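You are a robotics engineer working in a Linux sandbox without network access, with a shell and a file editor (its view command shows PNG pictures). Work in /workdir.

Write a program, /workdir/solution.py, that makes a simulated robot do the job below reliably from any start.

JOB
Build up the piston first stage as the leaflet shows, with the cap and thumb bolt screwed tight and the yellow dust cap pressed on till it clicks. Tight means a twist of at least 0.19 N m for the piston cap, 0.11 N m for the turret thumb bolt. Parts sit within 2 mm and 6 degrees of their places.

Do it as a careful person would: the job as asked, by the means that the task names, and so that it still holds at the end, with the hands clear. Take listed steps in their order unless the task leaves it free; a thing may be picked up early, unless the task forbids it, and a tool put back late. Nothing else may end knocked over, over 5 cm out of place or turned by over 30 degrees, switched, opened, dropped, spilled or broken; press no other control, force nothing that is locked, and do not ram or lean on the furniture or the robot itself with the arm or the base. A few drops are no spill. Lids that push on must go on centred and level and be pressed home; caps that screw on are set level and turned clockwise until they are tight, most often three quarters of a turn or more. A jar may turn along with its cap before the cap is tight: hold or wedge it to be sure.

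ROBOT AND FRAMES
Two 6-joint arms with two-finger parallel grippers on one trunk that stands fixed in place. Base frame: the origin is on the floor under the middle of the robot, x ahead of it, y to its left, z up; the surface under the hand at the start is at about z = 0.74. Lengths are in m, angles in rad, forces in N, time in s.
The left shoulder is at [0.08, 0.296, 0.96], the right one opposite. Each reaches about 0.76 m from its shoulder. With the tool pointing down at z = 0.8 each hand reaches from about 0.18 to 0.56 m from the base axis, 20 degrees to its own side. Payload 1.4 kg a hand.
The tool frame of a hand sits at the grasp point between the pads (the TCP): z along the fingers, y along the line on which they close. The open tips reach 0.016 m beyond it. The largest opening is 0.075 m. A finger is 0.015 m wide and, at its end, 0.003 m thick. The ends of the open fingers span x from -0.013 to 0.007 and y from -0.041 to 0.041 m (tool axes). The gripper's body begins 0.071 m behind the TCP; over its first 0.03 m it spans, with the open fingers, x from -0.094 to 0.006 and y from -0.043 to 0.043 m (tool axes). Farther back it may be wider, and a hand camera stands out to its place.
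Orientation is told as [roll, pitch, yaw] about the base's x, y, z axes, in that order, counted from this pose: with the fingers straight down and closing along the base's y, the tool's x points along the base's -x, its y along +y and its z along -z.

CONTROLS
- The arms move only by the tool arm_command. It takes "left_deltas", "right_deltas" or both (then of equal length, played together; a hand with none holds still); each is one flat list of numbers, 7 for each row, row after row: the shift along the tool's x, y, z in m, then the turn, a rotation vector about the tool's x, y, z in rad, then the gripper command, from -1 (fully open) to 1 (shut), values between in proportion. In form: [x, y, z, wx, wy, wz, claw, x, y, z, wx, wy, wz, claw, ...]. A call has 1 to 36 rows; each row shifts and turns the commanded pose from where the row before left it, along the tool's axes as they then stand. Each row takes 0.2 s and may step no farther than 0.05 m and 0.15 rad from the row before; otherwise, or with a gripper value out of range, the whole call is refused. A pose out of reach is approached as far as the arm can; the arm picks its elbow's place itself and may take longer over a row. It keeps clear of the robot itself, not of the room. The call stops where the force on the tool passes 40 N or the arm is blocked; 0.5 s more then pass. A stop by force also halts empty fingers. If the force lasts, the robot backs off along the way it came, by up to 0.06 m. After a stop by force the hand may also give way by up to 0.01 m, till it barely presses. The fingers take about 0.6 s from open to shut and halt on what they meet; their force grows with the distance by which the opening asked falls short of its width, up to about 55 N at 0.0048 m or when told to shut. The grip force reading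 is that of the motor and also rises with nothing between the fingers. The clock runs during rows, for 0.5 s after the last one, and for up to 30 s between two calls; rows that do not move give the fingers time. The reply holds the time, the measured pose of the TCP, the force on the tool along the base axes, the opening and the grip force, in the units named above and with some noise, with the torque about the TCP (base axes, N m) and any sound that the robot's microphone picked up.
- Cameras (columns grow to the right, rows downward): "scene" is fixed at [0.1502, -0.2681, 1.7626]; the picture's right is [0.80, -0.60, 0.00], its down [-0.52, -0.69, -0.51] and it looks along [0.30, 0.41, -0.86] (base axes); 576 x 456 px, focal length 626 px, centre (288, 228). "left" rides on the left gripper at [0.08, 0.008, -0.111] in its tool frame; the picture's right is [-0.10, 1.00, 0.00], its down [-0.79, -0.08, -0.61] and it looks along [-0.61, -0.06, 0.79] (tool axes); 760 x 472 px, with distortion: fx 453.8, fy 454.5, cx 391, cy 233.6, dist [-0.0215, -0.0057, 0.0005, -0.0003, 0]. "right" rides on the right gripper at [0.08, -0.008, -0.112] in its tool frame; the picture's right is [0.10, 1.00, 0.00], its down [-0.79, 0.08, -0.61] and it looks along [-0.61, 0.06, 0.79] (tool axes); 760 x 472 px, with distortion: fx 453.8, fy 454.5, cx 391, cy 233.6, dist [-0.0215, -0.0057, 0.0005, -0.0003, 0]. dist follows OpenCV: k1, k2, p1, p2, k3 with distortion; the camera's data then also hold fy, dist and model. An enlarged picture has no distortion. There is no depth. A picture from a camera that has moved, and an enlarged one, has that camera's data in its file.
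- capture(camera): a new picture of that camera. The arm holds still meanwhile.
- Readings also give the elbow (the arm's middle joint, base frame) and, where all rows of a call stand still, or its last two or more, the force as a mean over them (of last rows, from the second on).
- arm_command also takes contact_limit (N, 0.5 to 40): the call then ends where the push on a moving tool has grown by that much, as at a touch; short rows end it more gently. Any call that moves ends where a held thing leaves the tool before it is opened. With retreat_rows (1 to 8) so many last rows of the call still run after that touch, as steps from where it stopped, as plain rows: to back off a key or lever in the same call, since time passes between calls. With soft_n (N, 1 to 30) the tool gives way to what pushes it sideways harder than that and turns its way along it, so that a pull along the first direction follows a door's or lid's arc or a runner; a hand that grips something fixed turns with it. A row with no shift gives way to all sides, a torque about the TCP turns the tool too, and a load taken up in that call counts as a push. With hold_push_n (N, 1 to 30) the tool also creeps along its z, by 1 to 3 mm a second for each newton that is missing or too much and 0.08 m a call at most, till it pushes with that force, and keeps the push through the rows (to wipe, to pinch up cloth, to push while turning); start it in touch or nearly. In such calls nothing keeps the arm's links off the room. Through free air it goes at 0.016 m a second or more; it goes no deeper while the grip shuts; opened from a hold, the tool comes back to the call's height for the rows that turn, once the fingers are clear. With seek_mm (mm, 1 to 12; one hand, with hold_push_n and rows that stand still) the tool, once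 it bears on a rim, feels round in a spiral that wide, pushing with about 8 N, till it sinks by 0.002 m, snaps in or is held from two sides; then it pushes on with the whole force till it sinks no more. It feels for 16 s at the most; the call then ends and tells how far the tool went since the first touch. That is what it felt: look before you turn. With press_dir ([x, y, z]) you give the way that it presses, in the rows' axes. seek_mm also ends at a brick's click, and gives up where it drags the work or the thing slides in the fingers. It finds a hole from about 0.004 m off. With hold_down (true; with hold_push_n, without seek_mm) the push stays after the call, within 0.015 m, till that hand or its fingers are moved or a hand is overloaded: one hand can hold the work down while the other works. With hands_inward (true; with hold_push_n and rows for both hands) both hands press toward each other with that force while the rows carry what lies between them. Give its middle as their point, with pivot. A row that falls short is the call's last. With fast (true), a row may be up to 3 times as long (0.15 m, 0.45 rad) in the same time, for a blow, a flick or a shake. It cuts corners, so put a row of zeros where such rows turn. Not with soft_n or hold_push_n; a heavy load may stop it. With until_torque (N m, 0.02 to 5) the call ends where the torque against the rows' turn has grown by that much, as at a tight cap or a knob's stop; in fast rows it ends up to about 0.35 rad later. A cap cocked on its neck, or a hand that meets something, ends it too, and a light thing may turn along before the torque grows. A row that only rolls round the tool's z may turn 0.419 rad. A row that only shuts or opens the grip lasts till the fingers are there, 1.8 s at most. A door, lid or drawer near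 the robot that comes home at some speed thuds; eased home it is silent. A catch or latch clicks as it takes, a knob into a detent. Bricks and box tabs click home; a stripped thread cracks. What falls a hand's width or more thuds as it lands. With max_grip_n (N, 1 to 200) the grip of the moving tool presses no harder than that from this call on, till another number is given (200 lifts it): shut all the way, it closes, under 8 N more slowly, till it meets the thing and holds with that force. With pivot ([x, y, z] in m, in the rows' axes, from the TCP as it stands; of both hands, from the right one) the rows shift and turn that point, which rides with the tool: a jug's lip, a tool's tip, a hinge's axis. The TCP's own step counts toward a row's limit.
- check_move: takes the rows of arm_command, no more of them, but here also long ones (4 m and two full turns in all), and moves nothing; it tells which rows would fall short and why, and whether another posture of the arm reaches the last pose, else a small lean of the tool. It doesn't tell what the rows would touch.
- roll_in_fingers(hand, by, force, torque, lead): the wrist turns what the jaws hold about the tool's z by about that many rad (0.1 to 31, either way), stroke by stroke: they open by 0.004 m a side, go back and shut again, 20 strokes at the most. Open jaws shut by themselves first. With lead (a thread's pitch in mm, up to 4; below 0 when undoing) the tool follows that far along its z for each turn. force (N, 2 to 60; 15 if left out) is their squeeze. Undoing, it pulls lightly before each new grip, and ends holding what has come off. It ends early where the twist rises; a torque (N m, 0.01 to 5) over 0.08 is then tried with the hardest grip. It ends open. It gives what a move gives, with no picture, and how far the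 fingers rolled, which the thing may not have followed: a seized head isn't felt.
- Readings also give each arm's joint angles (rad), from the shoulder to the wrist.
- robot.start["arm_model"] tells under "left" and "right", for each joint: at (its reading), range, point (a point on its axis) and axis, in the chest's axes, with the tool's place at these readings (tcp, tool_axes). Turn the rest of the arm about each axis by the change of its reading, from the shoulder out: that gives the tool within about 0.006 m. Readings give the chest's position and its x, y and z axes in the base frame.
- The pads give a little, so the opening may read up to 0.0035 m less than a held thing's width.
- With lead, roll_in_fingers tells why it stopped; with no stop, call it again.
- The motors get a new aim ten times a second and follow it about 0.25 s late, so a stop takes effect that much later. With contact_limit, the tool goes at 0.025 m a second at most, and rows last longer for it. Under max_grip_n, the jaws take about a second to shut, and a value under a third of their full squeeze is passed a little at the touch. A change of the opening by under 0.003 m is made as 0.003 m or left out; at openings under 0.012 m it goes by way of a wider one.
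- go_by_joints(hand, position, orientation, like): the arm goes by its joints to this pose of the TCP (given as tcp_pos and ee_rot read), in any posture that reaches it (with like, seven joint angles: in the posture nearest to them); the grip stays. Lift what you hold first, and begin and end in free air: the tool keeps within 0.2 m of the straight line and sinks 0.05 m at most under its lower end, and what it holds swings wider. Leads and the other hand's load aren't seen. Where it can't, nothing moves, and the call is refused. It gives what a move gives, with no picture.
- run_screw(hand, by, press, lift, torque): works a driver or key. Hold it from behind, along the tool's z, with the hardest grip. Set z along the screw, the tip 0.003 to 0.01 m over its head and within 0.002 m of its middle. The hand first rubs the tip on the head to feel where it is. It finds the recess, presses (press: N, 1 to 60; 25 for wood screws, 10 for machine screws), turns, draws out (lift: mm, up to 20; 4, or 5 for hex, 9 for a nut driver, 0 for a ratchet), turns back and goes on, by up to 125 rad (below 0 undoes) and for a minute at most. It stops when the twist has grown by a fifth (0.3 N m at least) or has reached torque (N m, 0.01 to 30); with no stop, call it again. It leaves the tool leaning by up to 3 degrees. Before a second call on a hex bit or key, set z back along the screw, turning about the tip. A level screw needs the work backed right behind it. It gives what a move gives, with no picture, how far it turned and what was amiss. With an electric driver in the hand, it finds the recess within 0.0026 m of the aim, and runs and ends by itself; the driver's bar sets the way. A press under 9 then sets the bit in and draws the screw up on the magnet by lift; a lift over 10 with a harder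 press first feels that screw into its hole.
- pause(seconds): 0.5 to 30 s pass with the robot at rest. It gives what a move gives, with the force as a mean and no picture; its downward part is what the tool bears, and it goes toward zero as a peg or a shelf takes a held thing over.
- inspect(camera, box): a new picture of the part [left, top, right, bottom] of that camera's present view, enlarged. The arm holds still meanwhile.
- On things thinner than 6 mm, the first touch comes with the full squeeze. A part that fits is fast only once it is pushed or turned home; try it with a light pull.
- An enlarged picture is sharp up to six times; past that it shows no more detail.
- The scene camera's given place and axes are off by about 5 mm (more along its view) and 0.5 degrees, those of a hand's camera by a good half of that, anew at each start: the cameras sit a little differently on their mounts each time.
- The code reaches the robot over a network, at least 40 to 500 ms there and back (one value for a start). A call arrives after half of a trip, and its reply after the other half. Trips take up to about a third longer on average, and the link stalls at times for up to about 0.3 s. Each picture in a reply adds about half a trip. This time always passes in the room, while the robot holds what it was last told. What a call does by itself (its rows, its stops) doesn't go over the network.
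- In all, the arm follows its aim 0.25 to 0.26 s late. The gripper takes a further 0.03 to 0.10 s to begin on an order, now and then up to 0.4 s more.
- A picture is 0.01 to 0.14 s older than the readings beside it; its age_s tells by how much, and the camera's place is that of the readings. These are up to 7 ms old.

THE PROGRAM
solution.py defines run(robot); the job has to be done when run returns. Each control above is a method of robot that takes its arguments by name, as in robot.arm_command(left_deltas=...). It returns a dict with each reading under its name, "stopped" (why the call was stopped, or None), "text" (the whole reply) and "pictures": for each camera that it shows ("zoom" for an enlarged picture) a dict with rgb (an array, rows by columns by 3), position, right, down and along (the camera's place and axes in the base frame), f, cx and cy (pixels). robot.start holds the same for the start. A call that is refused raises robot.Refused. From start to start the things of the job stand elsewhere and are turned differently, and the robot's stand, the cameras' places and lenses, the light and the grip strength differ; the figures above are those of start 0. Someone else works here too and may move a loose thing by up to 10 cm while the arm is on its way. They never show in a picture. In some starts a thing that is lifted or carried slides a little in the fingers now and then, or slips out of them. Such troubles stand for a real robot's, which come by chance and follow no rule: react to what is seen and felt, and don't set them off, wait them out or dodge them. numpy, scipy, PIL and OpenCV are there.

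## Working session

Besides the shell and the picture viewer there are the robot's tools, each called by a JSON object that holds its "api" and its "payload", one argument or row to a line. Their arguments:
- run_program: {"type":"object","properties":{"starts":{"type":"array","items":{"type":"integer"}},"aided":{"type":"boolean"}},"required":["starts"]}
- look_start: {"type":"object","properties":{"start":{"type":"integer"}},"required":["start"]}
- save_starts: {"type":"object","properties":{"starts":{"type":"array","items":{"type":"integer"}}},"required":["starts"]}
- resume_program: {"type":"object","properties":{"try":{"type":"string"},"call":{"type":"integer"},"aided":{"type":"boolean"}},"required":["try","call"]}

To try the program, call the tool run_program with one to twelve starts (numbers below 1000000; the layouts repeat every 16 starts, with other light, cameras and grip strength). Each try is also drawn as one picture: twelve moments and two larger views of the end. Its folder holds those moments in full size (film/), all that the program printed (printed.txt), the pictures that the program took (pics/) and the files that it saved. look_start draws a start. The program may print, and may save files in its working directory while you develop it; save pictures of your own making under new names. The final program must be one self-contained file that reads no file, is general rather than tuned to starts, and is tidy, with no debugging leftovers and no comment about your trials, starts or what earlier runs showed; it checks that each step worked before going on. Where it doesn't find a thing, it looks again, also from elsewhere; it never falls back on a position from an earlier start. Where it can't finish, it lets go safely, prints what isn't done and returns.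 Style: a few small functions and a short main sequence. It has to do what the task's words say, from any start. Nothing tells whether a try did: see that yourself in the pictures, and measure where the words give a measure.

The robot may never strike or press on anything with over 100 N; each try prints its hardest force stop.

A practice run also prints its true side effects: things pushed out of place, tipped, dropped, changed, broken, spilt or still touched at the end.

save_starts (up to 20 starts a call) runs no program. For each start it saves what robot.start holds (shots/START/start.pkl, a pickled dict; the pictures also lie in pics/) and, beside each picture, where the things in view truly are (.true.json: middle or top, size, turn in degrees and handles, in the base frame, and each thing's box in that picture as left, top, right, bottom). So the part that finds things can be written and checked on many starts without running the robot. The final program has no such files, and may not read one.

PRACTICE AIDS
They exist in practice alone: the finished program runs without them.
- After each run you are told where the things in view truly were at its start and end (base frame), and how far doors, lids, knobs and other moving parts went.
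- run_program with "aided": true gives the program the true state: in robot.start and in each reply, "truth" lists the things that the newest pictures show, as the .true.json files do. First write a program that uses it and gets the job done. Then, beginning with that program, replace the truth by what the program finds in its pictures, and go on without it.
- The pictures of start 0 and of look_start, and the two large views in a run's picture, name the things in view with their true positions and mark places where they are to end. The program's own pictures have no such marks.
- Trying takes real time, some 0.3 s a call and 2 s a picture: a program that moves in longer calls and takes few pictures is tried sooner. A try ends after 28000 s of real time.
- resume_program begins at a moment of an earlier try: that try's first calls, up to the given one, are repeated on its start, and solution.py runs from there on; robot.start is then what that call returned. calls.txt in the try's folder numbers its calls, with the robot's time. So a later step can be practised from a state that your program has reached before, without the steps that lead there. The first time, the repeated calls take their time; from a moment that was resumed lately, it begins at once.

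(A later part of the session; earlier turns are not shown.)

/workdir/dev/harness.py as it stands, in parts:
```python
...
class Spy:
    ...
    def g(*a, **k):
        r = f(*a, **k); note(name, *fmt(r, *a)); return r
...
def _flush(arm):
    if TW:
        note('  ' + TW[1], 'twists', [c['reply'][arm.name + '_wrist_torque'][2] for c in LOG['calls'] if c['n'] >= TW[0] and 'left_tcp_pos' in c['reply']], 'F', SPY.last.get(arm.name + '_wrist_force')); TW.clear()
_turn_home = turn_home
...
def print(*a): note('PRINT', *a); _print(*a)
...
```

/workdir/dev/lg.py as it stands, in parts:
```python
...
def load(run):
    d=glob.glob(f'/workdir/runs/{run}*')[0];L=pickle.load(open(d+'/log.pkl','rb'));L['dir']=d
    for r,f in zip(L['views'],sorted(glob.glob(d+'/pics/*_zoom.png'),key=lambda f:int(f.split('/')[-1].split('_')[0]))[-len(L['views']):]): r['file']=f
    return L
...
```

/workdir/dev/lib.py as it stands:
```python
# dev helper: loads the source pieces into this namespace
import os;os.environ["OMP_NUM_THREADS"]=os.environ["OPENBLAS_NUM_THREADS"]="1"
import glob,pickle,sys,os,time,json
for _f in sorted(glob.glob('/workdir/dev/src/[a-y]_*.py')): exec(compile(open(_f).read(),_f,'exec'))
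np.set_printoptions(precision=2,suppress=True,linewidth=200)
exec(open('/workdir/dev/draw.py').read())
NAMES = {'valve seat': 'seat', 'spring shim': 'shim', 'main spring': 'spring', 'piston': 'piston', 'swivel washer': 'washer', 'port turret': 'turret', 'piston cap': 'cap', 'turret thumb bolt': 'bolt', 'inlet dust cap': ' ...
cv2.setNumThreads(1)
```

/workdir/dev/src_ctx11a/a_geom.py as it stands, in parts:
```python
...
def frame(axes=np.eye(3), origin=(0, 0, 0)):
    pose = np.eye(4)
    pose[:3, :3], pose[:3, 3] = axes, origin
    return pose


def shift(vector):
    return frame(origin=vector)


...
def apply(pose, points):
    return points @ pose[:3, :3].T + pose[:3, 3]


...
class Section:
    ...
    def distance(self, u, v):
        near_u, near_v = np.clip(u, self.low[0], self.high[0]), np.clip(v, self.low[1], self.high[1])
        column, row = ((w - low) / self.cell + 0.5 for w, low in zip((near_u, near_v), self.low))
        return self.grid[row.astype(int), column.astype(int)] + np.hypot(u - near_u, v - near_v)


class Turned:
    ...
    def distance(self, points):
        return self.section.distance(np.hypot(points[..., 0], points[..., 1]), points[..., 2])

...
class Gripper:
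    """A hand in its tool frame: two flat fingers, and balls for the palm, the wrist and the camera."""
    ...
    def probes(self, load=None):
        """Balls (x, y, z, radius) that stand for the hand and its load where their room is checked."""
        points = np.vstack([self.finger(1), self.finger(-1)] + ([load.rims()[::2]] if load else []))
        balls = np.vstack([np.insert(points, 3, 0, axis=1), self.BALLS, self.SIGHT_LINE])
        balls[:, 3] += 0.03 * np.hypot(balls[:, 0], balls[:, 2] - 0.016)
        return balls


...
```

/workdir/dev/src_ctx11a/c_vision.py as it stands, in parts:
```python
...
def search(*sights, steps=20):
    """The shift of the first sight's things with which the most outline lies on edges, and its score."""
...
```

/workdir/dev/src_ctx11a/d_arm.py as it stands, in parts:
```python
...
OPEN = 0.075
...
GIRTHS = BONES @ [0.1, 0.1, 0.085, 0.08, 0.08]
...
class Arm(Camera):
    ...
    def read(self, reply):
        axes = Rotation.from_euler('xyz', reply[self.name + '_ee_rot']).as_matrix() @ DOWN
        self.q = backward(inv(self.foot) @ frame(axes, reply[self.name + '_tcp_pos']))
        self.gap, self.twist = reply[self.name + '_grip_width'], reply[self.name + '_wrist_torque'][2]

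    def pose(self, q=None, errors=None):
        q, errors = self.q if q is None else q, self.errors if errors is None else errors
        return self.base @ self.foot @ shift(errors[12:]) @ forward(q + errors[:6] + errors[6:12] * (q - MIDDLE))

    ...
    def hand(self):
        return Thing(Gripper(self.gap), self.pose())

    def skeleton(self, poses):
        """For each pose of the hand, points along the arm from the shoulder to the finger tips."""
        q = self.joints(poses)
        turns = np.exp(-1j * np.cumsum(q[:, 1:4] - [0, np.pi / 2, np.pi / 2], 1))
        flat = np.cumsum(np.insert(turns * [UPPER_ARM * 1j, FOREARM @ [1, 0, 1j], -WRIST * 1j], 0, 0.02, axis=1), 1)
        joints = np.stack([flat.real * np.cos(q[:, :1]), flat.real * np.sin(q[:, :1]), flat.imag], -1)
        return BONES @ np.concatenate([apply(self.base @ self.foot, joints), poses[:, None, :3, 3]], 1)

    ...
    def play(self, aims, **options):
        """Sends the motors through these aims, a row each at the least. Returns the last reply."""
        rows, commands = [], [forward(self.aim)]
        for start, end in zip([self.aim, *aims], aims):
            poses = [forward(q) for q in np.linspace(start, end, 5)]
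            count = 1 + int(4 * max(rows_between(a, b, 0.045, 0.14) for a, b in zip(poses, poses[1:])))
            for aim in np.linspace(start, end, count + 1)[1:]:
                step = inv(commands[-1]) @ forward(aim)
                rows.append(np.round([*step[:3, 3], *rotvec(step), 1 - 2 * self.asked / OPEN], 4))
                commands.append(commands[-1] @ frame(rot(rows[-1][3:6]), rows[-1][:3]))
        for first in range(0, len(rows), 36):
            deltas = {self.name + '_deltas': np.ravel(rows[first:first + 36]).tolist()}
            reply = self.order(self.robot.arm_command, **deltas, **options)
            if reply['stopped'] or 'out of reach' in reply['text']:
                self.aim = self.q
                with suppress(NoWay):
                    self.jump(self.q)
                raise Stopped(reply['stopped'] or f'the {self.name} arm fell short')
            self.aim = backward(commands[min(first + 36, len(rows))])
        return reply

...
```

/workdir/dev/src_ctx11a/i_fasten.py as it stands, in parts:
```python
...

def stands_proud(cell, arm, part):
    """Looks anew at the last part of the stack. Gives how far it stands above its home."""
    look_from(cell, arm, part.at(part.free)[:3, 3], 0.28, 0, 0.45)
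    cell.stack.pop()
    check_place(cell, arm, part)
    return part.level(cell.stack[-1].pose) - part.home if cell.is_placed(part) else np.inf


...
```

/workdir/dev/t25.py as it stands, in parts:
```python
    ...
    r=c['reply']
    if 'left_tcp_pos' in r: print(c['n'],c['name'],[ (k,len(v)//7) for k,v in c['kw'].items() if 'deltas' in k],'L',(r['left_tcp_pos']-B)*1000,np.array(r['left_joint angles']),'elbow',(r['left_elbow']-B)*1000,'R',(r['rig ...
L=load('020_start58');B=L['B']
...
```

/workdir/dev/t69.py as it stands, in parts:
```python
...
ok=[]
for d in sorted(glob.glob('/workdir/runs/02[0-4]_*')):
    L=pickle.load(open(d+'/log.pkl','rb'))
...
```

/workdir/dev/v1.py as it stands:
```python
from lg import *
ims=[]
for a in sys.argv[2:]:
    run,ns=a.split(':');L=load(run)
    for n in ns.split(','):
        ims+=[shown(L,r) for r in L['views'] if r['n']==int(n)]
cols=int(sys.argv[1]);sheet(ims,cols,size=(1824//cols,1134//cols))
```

View /workdir/runs/024_start114/film.png

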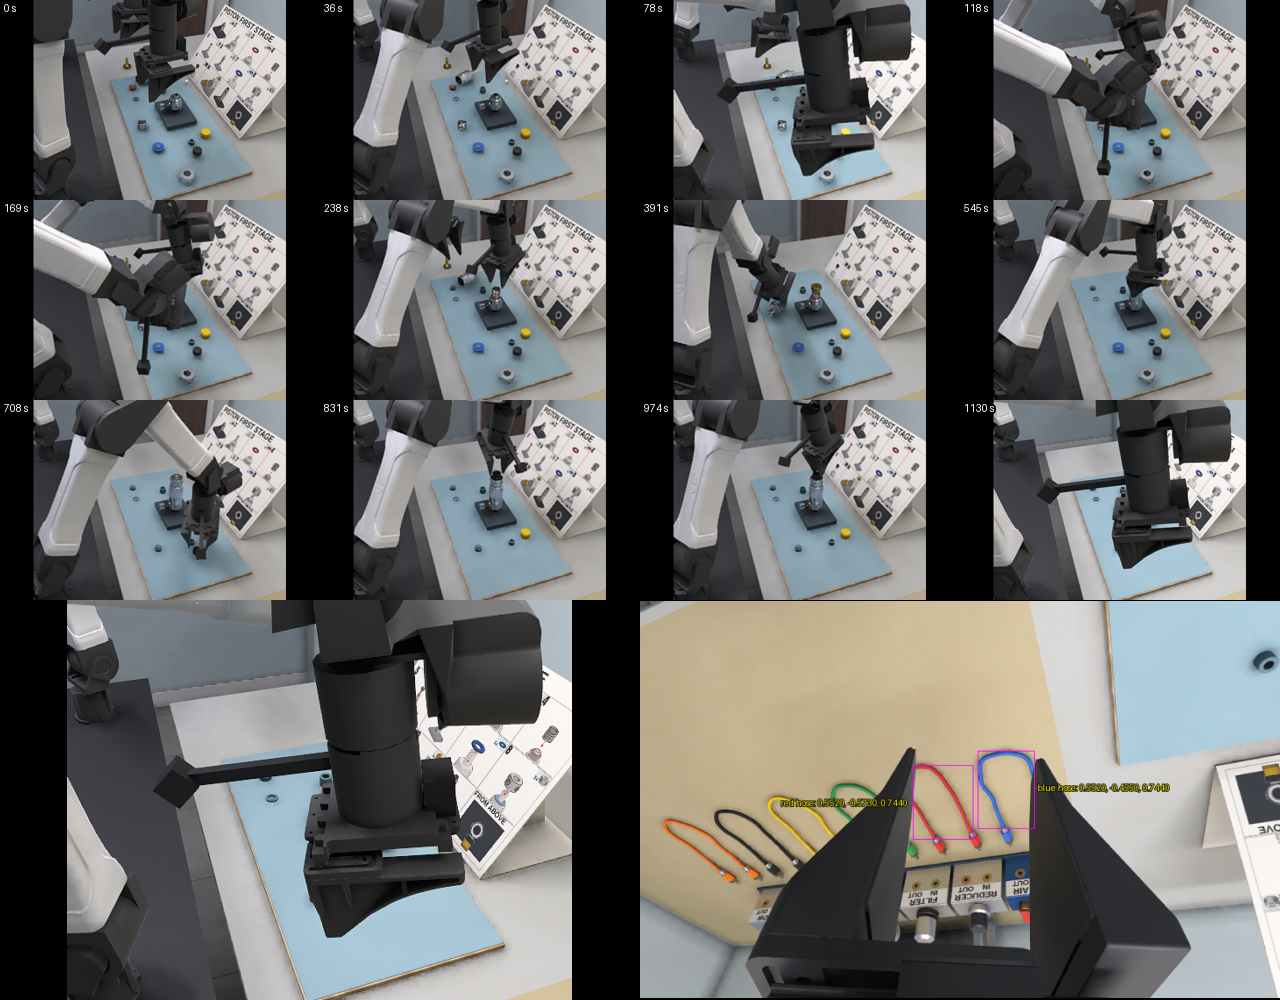

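View /workdir/m.png

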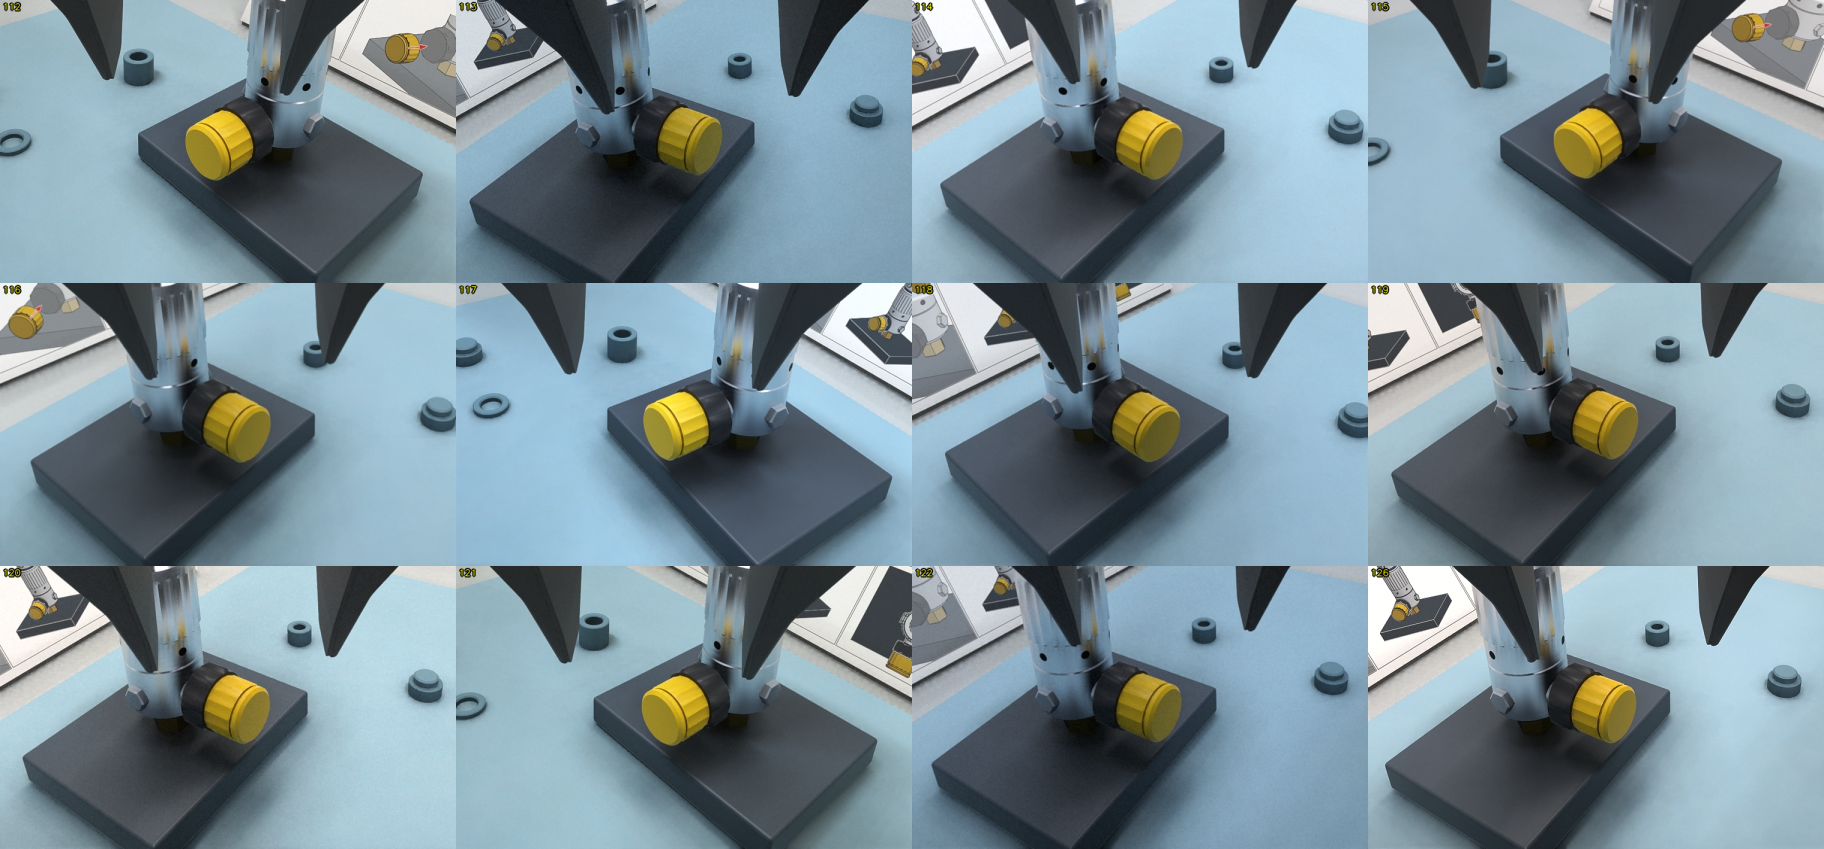

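```bash
cd /workdir; for d in runs/024_*; do echo "${d##*start} $(grep 'stands_proud\|\] screw\|\] press' $d/log.txt | sed 's/\[[0-9]* [0-9]*s\] //; s/yaws \[\]//; s/stands_proud//' | tr '\n' ';' | cut -c1-200)"; done; for d in runs/024_*; do echo "${d##*start} $(grep -B1 'seen_at_place \(cap\|bolt\)' $d/log.txt | grep 'hold 200' | sed 's/.*gap/gap/; s/off.*twists//; s/F .*//' | tr '\n' ';' | cut -c1-260)"; done
```

```text
112  cap 0.17 ;screw cap True; bolt -0.40 ;screw bolt True; dust 0.24 ;press True [(0.0422, 0.0328, True)];
113  cap 0.37 ;screw cap True; bolt 0.20 ;screw bolt True; dust 0.26 ;press True [(0.0329, 0.0424, True)];
114  cap 0.46 ;screw cap True; bolt -0.01 ;screw bolt True; dust 0.25 ;press True [(0.0329, 0.0458, True)];
115  cap 0.45 ;screw cap True; bolt -0.46 ;screw bolt True; dust 0.26 ;press True [(0.045, 0.033, True)];
116  cap 0.35 ;screw cap True; bolt -0.04 ;screw bolt True; dust 0.28 ;press True [(0.0329, 0.0425, True)];
117  cap 0.70 ;screw cap True; bolt 0.10 ;screw bolt True; dust 0.22 ;press True [(0.0417, 0.0328, True)];
118  cap 0.51 ;screw cap True; bolt -0.12 ;screw bolt True; dust 0.29 ;press True [(0.0326, 0.0456, True)];
119  cap 0.38 ;screw cap True; bolt -0.03 ;screw bolt True; dust 0.24 ;press True [(0.0329, 0.0458, True)];
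120  cap 0.56 ;screw cap True; bolt -0.40 ;screw bolt True; dust 0.24 ;press True [(0.0327, 0.0426, True)];
121  cap 0.19 ;screw cap True; bolt -0.34 ;screw bolt True; dust 0.25 ;press True [(0.0421, 0.0328, True)];
122  cap 0.50 ;screw cap True; bolt 0.15 ;screw bolt True; dust 0.27 ;press True [(0.0328, 0.0458, True)];
126  cap 0.42 ;screw cap True; bolt 0.12 ;screw bolt True; dust 0.22 ;press True [(0.033, 0.0456, True)];
112 gap 41.3  [-0.01, 0.08, 0.07, 0.05, 0.11, 0.12, 0.06, 0.1, 0.19, 0.21, 0.29, 0.35] ;gap 24.1  [-0.1, 0.12, 0.11, 0.17, 0.19, 0.25, 0.24, 0.36] ;
113 gap 42.1  [-0.06, 0.08, 0.07, 0.06, 0.04, 0.06, 0.1, 0.08, 0.1, 0.07, 0.08, 0.03, 0.1, 0.07, 0.1, 0.07, 0.07, 0.1, 0.04, 0.08, 0.07, 0.08, 0.05, 0.11, 0.04, 0.09, 0.15, 0.2, 0.16, 0.22, 0.3, 0.37] ;gap 24.6  [0.02, 0.2, 0.2, 0.27] ;
114 gap 41.0  [-0.02, 0.11, 0.09, 0.1, 0.07, 0.06, 0.04, 0.07, 0.06, 0.1, 0.08, 0.1, 0.1, 0.1, 0.06, 0.06, 0.07, 0.12, 0.08, 0.1, 0.08, 0.08, 0.13, 0.18, 0.18, 0.24, 0.3, 0.37] ;gap 24.4  [-0.04, 0.07, 0.11, 0.13, 0.25, 0.23, 0.24, 0.23, 0.38] ;
115 gap 41.4  [-0.17, 0.23, 0.23, 0.3, 0.34] ;gap 24.3  [-0.05, 0.04, 0.09, 0.11, 0.16, 0.22, 0.24, 0.18, 0.31] ;
116 gap 40.8  [-0.04, 0.11, 0.03, 0.1, 0.05, 0.12, 0.09, 0.07, 0.08, 0.06, 0.09, 0.09, 0.09, 0.11, 0.05, 0.06, 0.08, 0.05, 0.09, 0.1, 0.07, 0.07, 0.11, 0.17, 0.22, 0.23, 0.31, 0.35] ;gap 24.5  [0.0, 0.07, 0.05, 0.11, 0.04, 0.04, 0.07, 0.04, 0.07, 0.04, 0.02, 0.07,
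117 gap 42.1  [-0.02, 0.12, 0.01, 0.03, 0.08, 0.07, 0.11, 0.06, 0.05, 0.13, 0.16, 0.22, 0.25, 0.32, 0.35] ;gap 24.6  [-0.05, 0.24, 0.36] ;
118 gap 40.8  [0.08, 0.27, 0.26, 0.36] ;gap 24.1  [-0.01, 0.07, 0.04, 0.08, 0.13, 0.16, 0.22, 0.17, 0.19, 0.3] ;
119 gap 41.6  [-0.06, 0.09, 0.03, 0.06, 0.08, 0.08, 0.08, 0.13, 0.11, 0.06, 0.08, 0.06, 0.1, 0.06, 0.03, 0.06, 0.06, 0.13, 0.08, 0.09, 0.04, 0.07, 0.07, 0.08, 0.02, 0.08, 0.09, 0.18, 0.24, 0.31, 0.32, 0.38] ;gap 24.4  [-0.02, 0.04, 0.06, 0.04, 0.07, 0.2, 0.24, 0.2
120 gap 42.2  [-0.03, 0.06, 0.07, 0.08, 0.03, 0.07, 0.06, 0.1, 0.08, 0.13, 0.07, 0.08, 0.05, 0.09, 0.08, 0.06, 0.11, 0.08, 0.06, 0.07, 0.13, 0.12, 0.17, 0.24, 0.31, 0.32, 0.31, 0.35] ;gap 24.3  [-0.02, 0.09, 0.07, 0.13, 0.18, 0.22, 0.18, 0.21, 0.37] ;
121 gap 41.3  [-0.05, 0.05, 0.07, 0.04, 0.07, 0.14, 0.19, 0.21, 0.29, 0.3, 0.32, 0.38] ;gap 24.2  [0.01, 0.05, 0.03, 0.04, 0.07, 0.04, 0.04, 0.06, 0.02, 0.02, 0.05, 0.07, 0.05, 0.05, 0.02, 0.06, 0.06, 0.05, 0.08, 0.1, 0.08, 0.13, 0.19, 0.2, 0.22, 0.24, 0.39] ;
122 gap 42.0  [-0.05, 0.05, 0.03, 0.12, 0.05, 0.08, 0.1, 0.02, 0.07, 0.1, 0.04, 0.12, 0.05, 0.03, 0.09, 0.05, 0.08, 0.06, 0.11, 0.07, 0.08, 0.09, 0.05, 0.1, 0.1, 0.14, 0.18, 0.24, 0.25, 0.3, 0.38] ;gap 24.1  [-0.07, 0.01, 0.03, 0.05, 0.04, 0.07, 0.03, 0.03, 0.08, 
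126 gap 42.0  [-0.04, 0.04, 0.06, 0.09, 0.08, 0.04, 0.07, 0.08, 0.1, 0.11, 0.04, 0.08, 0.11, 0.05, 0.09, 0.06, 0.05, 0.09, 0.02, 0.1, 0.1, 0.13, 0.18, 0.22, 0.24, 0.32, 0.39] ;gap 24.3  [-0.02, 0.08, 0.17, 0.18, 0.26] ;
```

```bash
cd /workdir; grep -h "heard" runs/024_*/log.txt | sed 's/.*heard/heard/' | sort | uniq -c; awk -F'[][ ]' '$2>172 && $2<400' runs/024_start121/log.txt | grep -v "station\|recognise [^c]" | cut -c1-150 | head -90
```

```text
     12 heard: snap
      1 heard: thud stopped in row 6 (left hand): the held thing left the tool; the commanded pose is now the measured one
[173 268s] seen_at_place piston right 73.66 sc 0.71 true [  0.    0.  -22.5]
[173 268s] CHECKPOINT piston
[173 268s] plan cap left lean 60 w 43 cost 0.59 None
[178 279s]   recognise cap 0.51 [ 18. 225.  20.] [-0.68 -0.74  0.01] err 
[179 283s]   settle 1 [1.29 0.74 2.19] sag [  1.   3. -11.   2.   2.   1.]
[180 283s]   recognise cap 0.49 [ 18. 222.  20.] [-0.69 -0.73  0.01] err 
[181 285s]   settle 1 [ 0.14  0.01 -0.29] sag [  1.   3. -11.   3.   3.   2.]
[183 288s]   creep [ -0.     0.   -13.71] went [  0.88  -0.29 -14.57]
[185 292s]   ! stopped in row 5 (left hand): the held thing left the tool; the commanded pose is now the measured one
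[186 293s] PRINT trying again: stopped in row 5 (left hand): the held thing left the tool; the commanded pose is now the measured one
[188 296s] put_away left
[191 299s]   recognise cap 0.50 [ 22. 223.  22.] [-0.7  -0.72 -0.  ] err 
[191 299s] survey missing []
[191 299s] plan cap left lean 52 w 43 cost 0.75 None
[194 307s]   recognise cap 0.47 [ 21. 222.  20.] [-0.69 -0.72  0.  ] err 
[195 310s]   settle 1 [ 0.25 -0.58  0.92] sag [  1.   4. -13.   5.   4.   3.]
[196 310s]   recognise cap 0.42 [ 21. 221.  20.] [-0.7  -0.72  0.01] err 
[197 312s]   creep [  0.    -0.   -14.98] went [  0.     0.11 -14.88]
[199 316s] pick gap 41.10 of 42.80
[204 330s] watch xyz [ -0.17  -1.02 132.99] tilt [0.28 0.15] load [-26.68   0.04  26.05] -53 sc [0.38 0.37 0.24 0.42 0.18 0.2 ] err 
[206 337s]   settle 2 [-0.    0.05 -0.45] sag [  1.   4. -12.   5.   4.   5.]
[208 337s] watch xyz [  0.31  -0.3  124.27] tilt [1.3  1.81] load [-26.04  -0.03  25.62] -55 sc [0.35 0.53] err 
[210 342s]   settle 2 [0.03 0.24 0.25] sag [  1.   5. -12.   6.   5.   5.]
[212 342s] watch xyz [  0.4    0.79 123.63] tilt [0.12 0.51] load [-26.2   -0.07  25.56] -55 sc [0.52] err 
[213 346s]   settle 1 [0.47 0.06 0.75] sag [  0.   5. -12.   7.   3.   5.]
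[215 346s] watch xyz [  0.53   0.26 124.2 ] tilt [-0.3   0.02] load [-26.23  -0.06  25.57] -55 sc [0.53] err 
[216 348s]   creep [ -0.   -0.  -11.2] went [ -0.55   0.25 -10.64]
[218 348s] watch xyz [ -0.28   0.57 113.55] tilt [-0.36 -0.08] load [-26.2   -0.07  25.55] -55 sc [0.58] err 
[220 353s] PRINT trying again: the left arm fell short
[225 369s]   settle 1 [ 0.41 -1.41  0.92] sag [ 1.  4. -9.  4.  4.  3.]
[227 372s]   creep [ -0.    -0.   -12.92] went [ -1.06   0.37 -11.96]
[229 375s] set_down cap
[229 375s] put_away left
[229 375s] plan cap left lean 38 w 43 cost 0.93 None
[232 379s]   recognise cap 0.31 [-116.  -50.   20.] [-1.   -0.01  0.01] err 
[233 384s]   settle 1 [-1.08 -0.16 -2.08] sag [ 1.  3. -8.  3.  4.  3.]
[234 384s]   recognise cap 0.34 [-116.  -51.   19.] [-1.   -0.01  0.02] err 
[235 386s]   creep [ -0.     0.   -12.79] went [ -0.57   0.68 -12.86]
[237 390s]   ! stopped in row 5 (left hand): the held thing left the tool; the commanded pose is now the measured one
[238 391s] PRINT trying again: stopped in row 5 (left hand): the held thing left the tool; the commanded pose is now the measured one
[240 394s] put_away left
[243 398s]   recognise cap -0.13 [-117.  -48.   22.] [-1.   -0.06  0.  ] err 
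[244 398s]   recognise cap 0.00 [-89. -24.  35.] [1.   0.04 0.03] err 
[247 408s]   recognise cap -0.00 [-125.  -54.   19.] [ 1.   -0.05  0.  ] err 
[248 408s]   recognise cap -0.02 [122. -86.  26.] [-0.04  1.   -0.02] err 
[249 408s]   recognise cap 0.00 [-119.  -81.   27.] [-0.99  0.1   0.01] err 
[250 408s]   recognise cap -0.02 [-128.  -86.   23.] [ 1.    0.1  -0.01] err 
[255 425s]   recognise cap 0.04 [-105. -109.   44.] [-1.    0.03  0.03] err 
[256 425s]   recognise cap 0.17 [-119.  -79.   16.] [-1.   -0.02  0.02] err 
[257 425s]   recognise cap -0.00 [-145.  -81.   18.] [ 0.98  0.21 -0.04] err 
[260 440s]   recognise cap 0.03 [-93. -58.  23.] [ 1.   -0.02  0.01] err 
[263 446s]   recognise cap 0.02 [-115.  -57.   23.] [ 0.93  0.37 -0.02] err 
[264 446s]   recognise cap 0.39 [-118.  -56.   20.] [-1.   -0.    0.01] err 
[264 446s] survey missing []
[264 446s] plan cap left lean 75 w 43 cost 1.13 None
[269 459s]   recognise cap 0.46 [-114.  -57.   22.] [-1.    0.02  0.01] err 
[270 463s]   settle 1 [-0.58  0.24 -0.82] sag [ 2.  0. -5. -1.  4.  3.]
[271 463s]   recognise cap 0.45 [-115.  -58.   22.] [-1.    0.02  0.01] err 
[273 466s]   creep [  0.  -0. -13.] went [ -0.1   -0.02 -14.77]
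[275 470s] pick gap 41.10 of 42.80
[278 483s] PRINT trying again: the right arm fell short
[283 500s]   settle 1 [0.86 0.15 1.35] sag [ 1.  3. -8.  2.  4.  4.]
[284 501s]   creep [ -0.    -0.   -13.35] went [ -0.49  -0.02 -13.86]
[286 504s] set_down cap
[286 504s] put_away left
[286 504s] plan cap left lean 38 w 43 cost 1.34 None
[289 508s]   recognise cap 0.31 [-112.  -49.   20.] [-1.   -0.01  0.01] err 
[290 513s]   settle 1 [-1.15  0.6  -2.04] sag [  2.   1. -10.   6.   4.   5.]
[291 513s]   recognise cap 0.31 [-112.  -49.   19.] [-1.   -0.01  0.02] err 
[292 515s]   creep [ -0.    -0.04 -12.42] went [ -0.06  -0.03 -12.47]
[294 518s]   ! stopped in row 5 (left hand): the held thing left the tool; the commanded pose is now the measured one
[295 519s] PRINT trying again: stopped in row 5 (left hand): the held thing left the tool; the commanded pose is now the measured one
[297 522s] put_away left
[300 526s]   recognise cap -0.04 [-114.  -38.   27.] [-1.    0.01  0.01] err 
[303 532s]   recognise cap -0.01 [-111.  -57.   21.] [0.94 0.34 0.01] err 
[304 532s]   recognise cap 0.03 [110. -94.  24.] [-0.02  1.    0.01] err 
[305 532s]   recognise cap 0.10 [-114.  -80.   22.] [-1.   -0.05  0.01] err 
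[306 532s]   recognise cap -0.08 [-124.  -93.   22.] [ 1.   -0.01  0.01] err 
[311 549s]   recognise cap 0.03 [-101. -106.   44.] [-1.    0.08 -0.04] err 
[312 549s]   recognise cap 0.01 [-141. -100.   28.] [ 0.99  0.14 -0.04] err 
[313 549s]   recognise cap 0.08 [-111.  -86.   24.] [-1.   -0.08 -0.04] err 
[316 564s]   recognise cap 0.29 [-114.  -55.   21.] [-1.    0.03  0.01] err 
[319 570s]   recognise cap 0.02 [-109.  -54.   18.] [ 0.93  0.36 -0.01] err 
[320 570s]   recognise cap 0.33 [-114.  -52.   20.] [-1.   -0.01  0.01] err 
[323 579s]   recognise cap -0.02 [-132.  -48.   27.] [ 1.   -0.01  0.02] err 
[334 595s]   recognise cap 0.41 [-115.  -51.   21.] [-1.   -0.    0.01] err 
[334 595s] survey missing []
[334 595s] plan cap left lean 75 w 43 cost 1.50 None
[339 606s]   recognise cap 0.48 [-109.  -53.   22.] [-1.    0.01  0.01] err 
[340 610s]   settle 1 [ 0.25 -0.5   2.01] sag [  2.   3. -10.   4.   3.   3.]
```

```bash
cd /workdir; cat > dev/t75.py <<'E'
from lg import *
class A(Arm):
    def __init__(s,name,side,r):
        s.name,s.side,s.foot,s.base,s.errors=name,side,shift([0.06,0.3*side,0.96]),frame(),np.zeros(15);s.read(r)
def seg(a,b,n=12): return np.linspace(a,b,n)
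def parts(a):
    P=a.pose();S=a.skeleton(P[None])[0];pr=Gripper(a.gap).probes()
    return dict(upper=S[0:6],fore=S[5:11],wrist=S[10:14],hand=S[13:],cam=apply(P,seg([.0,0,-.135],[.09,0,-.125])),hook=apply(P,seg([-.094,.04,-.06],[-.094,-.04,-.06])))
rows=[]
for d in sorted(glob.glob('/workdir/runs/02[0-4]_*')):
    L=pickle.load(open(d+'/log.pkl','rb'));last=None
    for c in L['calls']:
        r=c['reply']
        if c['name']!='arm_command': continue
        bad='other arm' in r['text']
        if norm(np.subtract(r['left_tcp_pos'],r['right_tcp_pos']))>0.3: continue
        key=np.round(np.r_[r['left_tcp_pos'],r['right_tcp_pos']]/.02)
        if not bad and last is not None and (key==last).all(): continue
        last=key
        l,rr=A('left',1,r),A('right',-1,r);pl,pr_=parts(l),parts(rr)
        D={a+'-'+b:norm(pl[a][:,None]-pr_[b],axis=-1).min() for a in pl for b in pr_}
        apart=(norm(l.skeleton(l.pose()[None])[0][:,None]-rr.skeleton(rr.pose()[None])[0],axis=-1)-GIRTHS-GIRTHS[:,None]).min()
        pb=Gripper(OPEN).probes();bh=min((x.hand().distance(apply(y.pose(),pb[:,:3]))-pb[:,3]).min()-.03 for x,y in ((l,rr),(rr,l)))
        rows.append((bad,apart,bh,d[-12:],c['n'],D))
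for bad,apart,bh,d,n,D in rows:
    if bad: print(d,n,'apart %.0f hands %.0f'%(apart*1000,bh*1000),[(k,round(v*1000)) for k,v in sorted(D.items(),key=lambda x:x[1])[:5]])
ok=[r for r in rows if not r[0]]
print('ok apart',np.percentile([r[1] for r in ok],[0,1,5,25,50])*1000,'hands',np.percentile([r[2] for r in ok],[0,1,5,25,50])*1000)
for k in ok[0][5]:
    m=np.sort([r[5][k] for r in ok])
    if m[0]<.17: print(k,(m[[0,3,10,30]]*1000).round())
E
python3 dev/t75.py
```

```text
/020_start50 597 apart -21 hands 54 [('hook-fore', 86), ('hook-upper', 110), ('hook-hook', 149), ('hand-fore', 158), ('hand-hook', 158)]
/020_start52 477 apart -27 hands 39 [('hook-fore', 109), ('hook-hook', 124), ('hook-upper', 141), ('hand-hook', 149), ('wrist-upper', 154)]
/020_start56 369 apart -12 hands 28 [('hook-fore', 97), ('hook-wrist', 116), ('hand-hook', 136), ('hook-hand', 152), ('hand-fore', 159)]
023_start105 246 apart -18 hands 3 [('wrist-hook', 111), ('fore-hook', 111), ('hook-hand', 121), ('hand-hook', 125), ('cam-hook', 139)]
024_start121 219 apart -18 hands 8 [('fore-hook', 113), ('wrist-hook', 113), ('hook-hand', 127), ('hand-hook', 132), ('wrist-hand', 142)]
024_start121 277 apart -16 hands 4 [('fore-hook', 114), ('wrist-hook', 114), ('cam-hook', 139), ('hook-hand', 142), ('wrist-hand', 144)]
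024_start121 346 apart -19 hands 0 [('fore-hook', 110), ('wrist-hook', 110), ('cam-hook', 137), ('hook-hand', 139), ('hand-hook', 140)]
ok apart [-13.68  11.12  25.03  33.46  38.34] hands [ 0.89 32.76 45.48 72.19 88.06]
upper-hook [147. 191. 195. 206.]
fore-hook [114. 125. 146. 159.]
wrist-upper [170. 180. 229. 250.]
wrist-fore [170. 184. 222. 238.]
wrist-hand [146. 160. 177. 205.]
wrist-hook [111. 116. 140. 151.]
hand-upper [166. 172. 223. 254.]
hand-fore [170. 191. 199. 227.]
hand-hand [146. 155. 169. 178.]
hand-cam [101. 108. 124. 142.]
hand-hook [ 96.  99. 101. 106.]
cam-hand [120. 124. 128. 138.]
cam-hook [ 87.  94. 102. 106.]
hook-upper [128. 137. 173. 206.]
hook-fore [105. 122. 131. 160.]
hook-wrist [105. 120. 131. 156.]
hook-hand [ 97. 101. 102. 114.]
hook-cam [103. 104. 107. 111.]
hook-hook [ 87.  99. 115. 121.]
```

```bash
cd /workdir; cat > dev/t76.py <<'E'
from lg import *
import re
from collections import Counter
tot=Counter()
for d in sorted(glob.glob('/workdir/runs/02[1-4]_*')):
    L=pickle.load(open(d+'/log.pkl','rb'));plans=[(int(n[1:].split()[0]),n.split()[3:7]) for n in L['notes'] if '] plan' in n]
    C=L['calls'];out=[];F=[]
    for i,c in enumerate(C):
        if c['kw'].get('max_grip_n') in (20,30,45) :
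            h='left' if 'left_deltas' in c['kw'] else 'right';r=c['reply'];p=[x for x in plans if x[0]<c['n']][-1][1];tot[p[0]]+=1
            F.append(r[h+'_finger_force']/c['kw']['max_grip_n']);g=(c['n'],r[h+'_grip_width'],r[h+'_finger_force'],p)
        if 'left the tool' in c['reply']['text']:
            h='left' if 'left_deltas' in c['kw'] else 'right'
            print(d[-12:],c['n'],'+%d'%(c['n']-g[0]),g[3][0],g[3][3],'gap %.1f F %.0f'%(g[1]*1000,g[2]),re.search(r'row (\d+)',c['reply']['stopped']).group(1),'of',len(c['kw'][h+'_deltas'])//7,'now gap %.1f F %.0f'%(c['reply'][h+'_grip_width']*1000,c['reply'][h+'_finger_force']),'rise %.0f'%(1000*(c['reply'][h+'_tcp_pos'][2]-C[g[0]-1]['reply'][h+'_tcp_pos'][2])))
print(tot)
E
python3 dev/t76.py
```

```text
/021_start68 455 +2 turret 38 gap 36.7 F 27 5 of 22 now gap 0.0 F 0 rise 174
/021_start74 71 +8 cap -60 gap 41.1 F 44 4 of 6 now gap 0.0 F 28 rise 36
/021_start74 572 +2 dust -52 gap 27.9 F 16 25 of 32 now gap 15.9 F 0 rise 78
/021_start76 61 +2 seat -0 gap 10.8 F 27 6 of 24 now gap 0.0 F 13 rise 161
/021_start78 197 +2 piston -15 gap 31.9 F 31 7 of 15 now gap 0.0 F 8 rise 175
/021_start78 225 +1 piston 60 gap 32.1 F 31 5 of 5 now gap 13.9 F 0 rise 35
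/022_start81 61 +2 cap 112 gap 42.2 F 45 5 of 8 now gap 0.0 F 29 rise 45
/022_start81 238 +2 piston 15 gap 32.2 F 26 4 of 35 now gap 17.6 F 0 rise 140
/022_start85 163 +1 piston -15 gap 32.2 F 29 5 of 5 now gap 19.4 F 0 rise 43
/022_start85 684 +2 dust -52 gap 27.7 F 20 31 of 31 now gap 0.0 F 0 rise 29
023_start102 432 +2 cap -82 gap 42.0 F 42 4 of 29 now gap 0.0 F 33 rise 136
023_start104 514 +1 turret -60 gap 36.6 F 30 5 of 5 now gap 17.0 F 0 rise 46
023_start104 536 +2 turret -82 gap 37.0 F 29 18 of 30 now gap 22.2 F 0 rise 193
023_start108 118 +2 shim -0 gap 27.1 F 26 8 of 13 now gap 0.0 F 2 rise 147
024_start112 54 +1 cap -90 gap 41.0 F 46 5 of 5 now gap 10.4 F 0 rise 49
024_start112 472 +2 turret -30 gap 37.4 F 26 4 of 15 now gap 17.7 F 0 rise 154
024_start117 172 +2 piston -15 gap 32.0 F 27 6 of 19 now gap 10.1 F 0 rise 179
024_start120 144 +2 spring -30 gap 26.2 F 28 5 of 17 now gap 0.8 F 0 rise 166
024_start120 233 +1 cap 45 gap 41.0 F 40 6 of 6 now gap 0.0 F 7 rise 65
024_start121 185 +1 cap 60 gap 42.1 F 42 5 of 5 now gap 0.0 F 11 rise 55
024_start121 237 +1 cap 38 gap 41.0 F 42 5 of 5 now gap 0.0 F 16 rise 56
024_start121 294 +1 cap 38 gap 41.0 F 42 5 of 5 now gap 26.9 F 0 rise 55
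024_start126 580 +2 dust 52 gap 27.7 F 21 29 of 29 now gap 0.0 F 0 rise 22
Counter({'cap': 95, 'shim': 81, 'washer': 73, 'dust': 72, 'piston': 58, 'spring': 57, 'seat': 56, 'turret': 47, 'bolt': 44})
```

```bash
cd /workdir; python3 dev/v1.py 3 024_start121:180,234,243,264,291,300; python3 - <<'E'
import pickle
L=pickle.load(open('/workdir/runs/024_start121/log.pkl','rb'))
for c in L['calls']:
    if c['n'] in (183,184,185,197,198,199,235,236,237,273,274,275,292,293,294):
        r=c['reply'];print(c['n'],r['time_s'],r['left_tcp_pos'],r['left_ee_rot'],r['left_wrist_force'],r['left_grip_width'],r['left_finger_force'])
E
```

```text
183 287.8 [0.5539, 0.2964, 0.7742] [-0.016, -0.494, 0.806] [-0.1, 0.7, 0.0] 0.0602 0.0
184 289.4 [0.5526, 0.2962, 0.7714] [-0.017, -0.492, 0.806] [-3.6, 0.3, 1.4] 0.0421 41.9
185 292.0 [0.5647, 0.2946, 0.8267] [-0.059, -0.522, 0.824] [-0.6, 0.1, -1.0] 0.0 11.2
197 312.4 [0.5568, 0.2957, 0.7737] [-0.012, -0.625, 0.791] [-0.3, 0.2, -0.4] 0.0595 0.1
198 314.2 [0.5576, 0.295, 0.7721] [-0.017, -0.626, 0.792] [-2.0, 0.4, 0.8] 0.0411 40.7
199 316.1 [0.5607, 0.2938, 0.812] [-0.02, -0.623, 0.79] [-1.1, -0.3, -3.8] 0.0411 40.7
235 386.0 [0.4166, 0.0177, 0.7711] [-0.002, -0.879, -0.019] [-0.4, -0.4, 0.6] 0.06 0.0
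236 387.7 [0.4166, 0.0179, 0.7705] [-0.003, -0.878, -0.019] [-0.8, 0.3, 1.9] 0.041 42.4
237 390.2 [0.4265, 0.0075, 0.8263] [-0.07, -0.911, 0.026] [-0.2, -1.8, -0.8] 0.0 16.5
273 466.2 [0.4075, 0.013, 0.777] [-0.014, -0.223, -0.032] [-1.5, 1.8, 0.8] 0.0594 0.1
274 467.6 [0.4064, 0.0131, 0.7741] [-0.017, -0.229, -0.033] [-0.5, -0.2, 0.6] 0.0411 41.5
275 469.5 [0.4085, 0.012, 0.8148] [-0.021, -0.228, -0.033] [1.7, -0.9, -3.6] 0.0411 41.5
292 515.0 [0.4208, 0.0192, 0.7713] [-0.009, -0.883, -0.016] [-1.1, 0.1, 0.8] 0.06 0.1
293 516.4 [0.4211, 0.0191, 0.7714] [-0.011, -0.883, -0.016] [0.1, 0.8, 2.1] 0.041 41.6
294 518.4 [0.4288, 0.0074, 0.8264] [-0.085, -0.915, 0.032] [0.6, -0.4, -0.1] 0.0269 0.1
```

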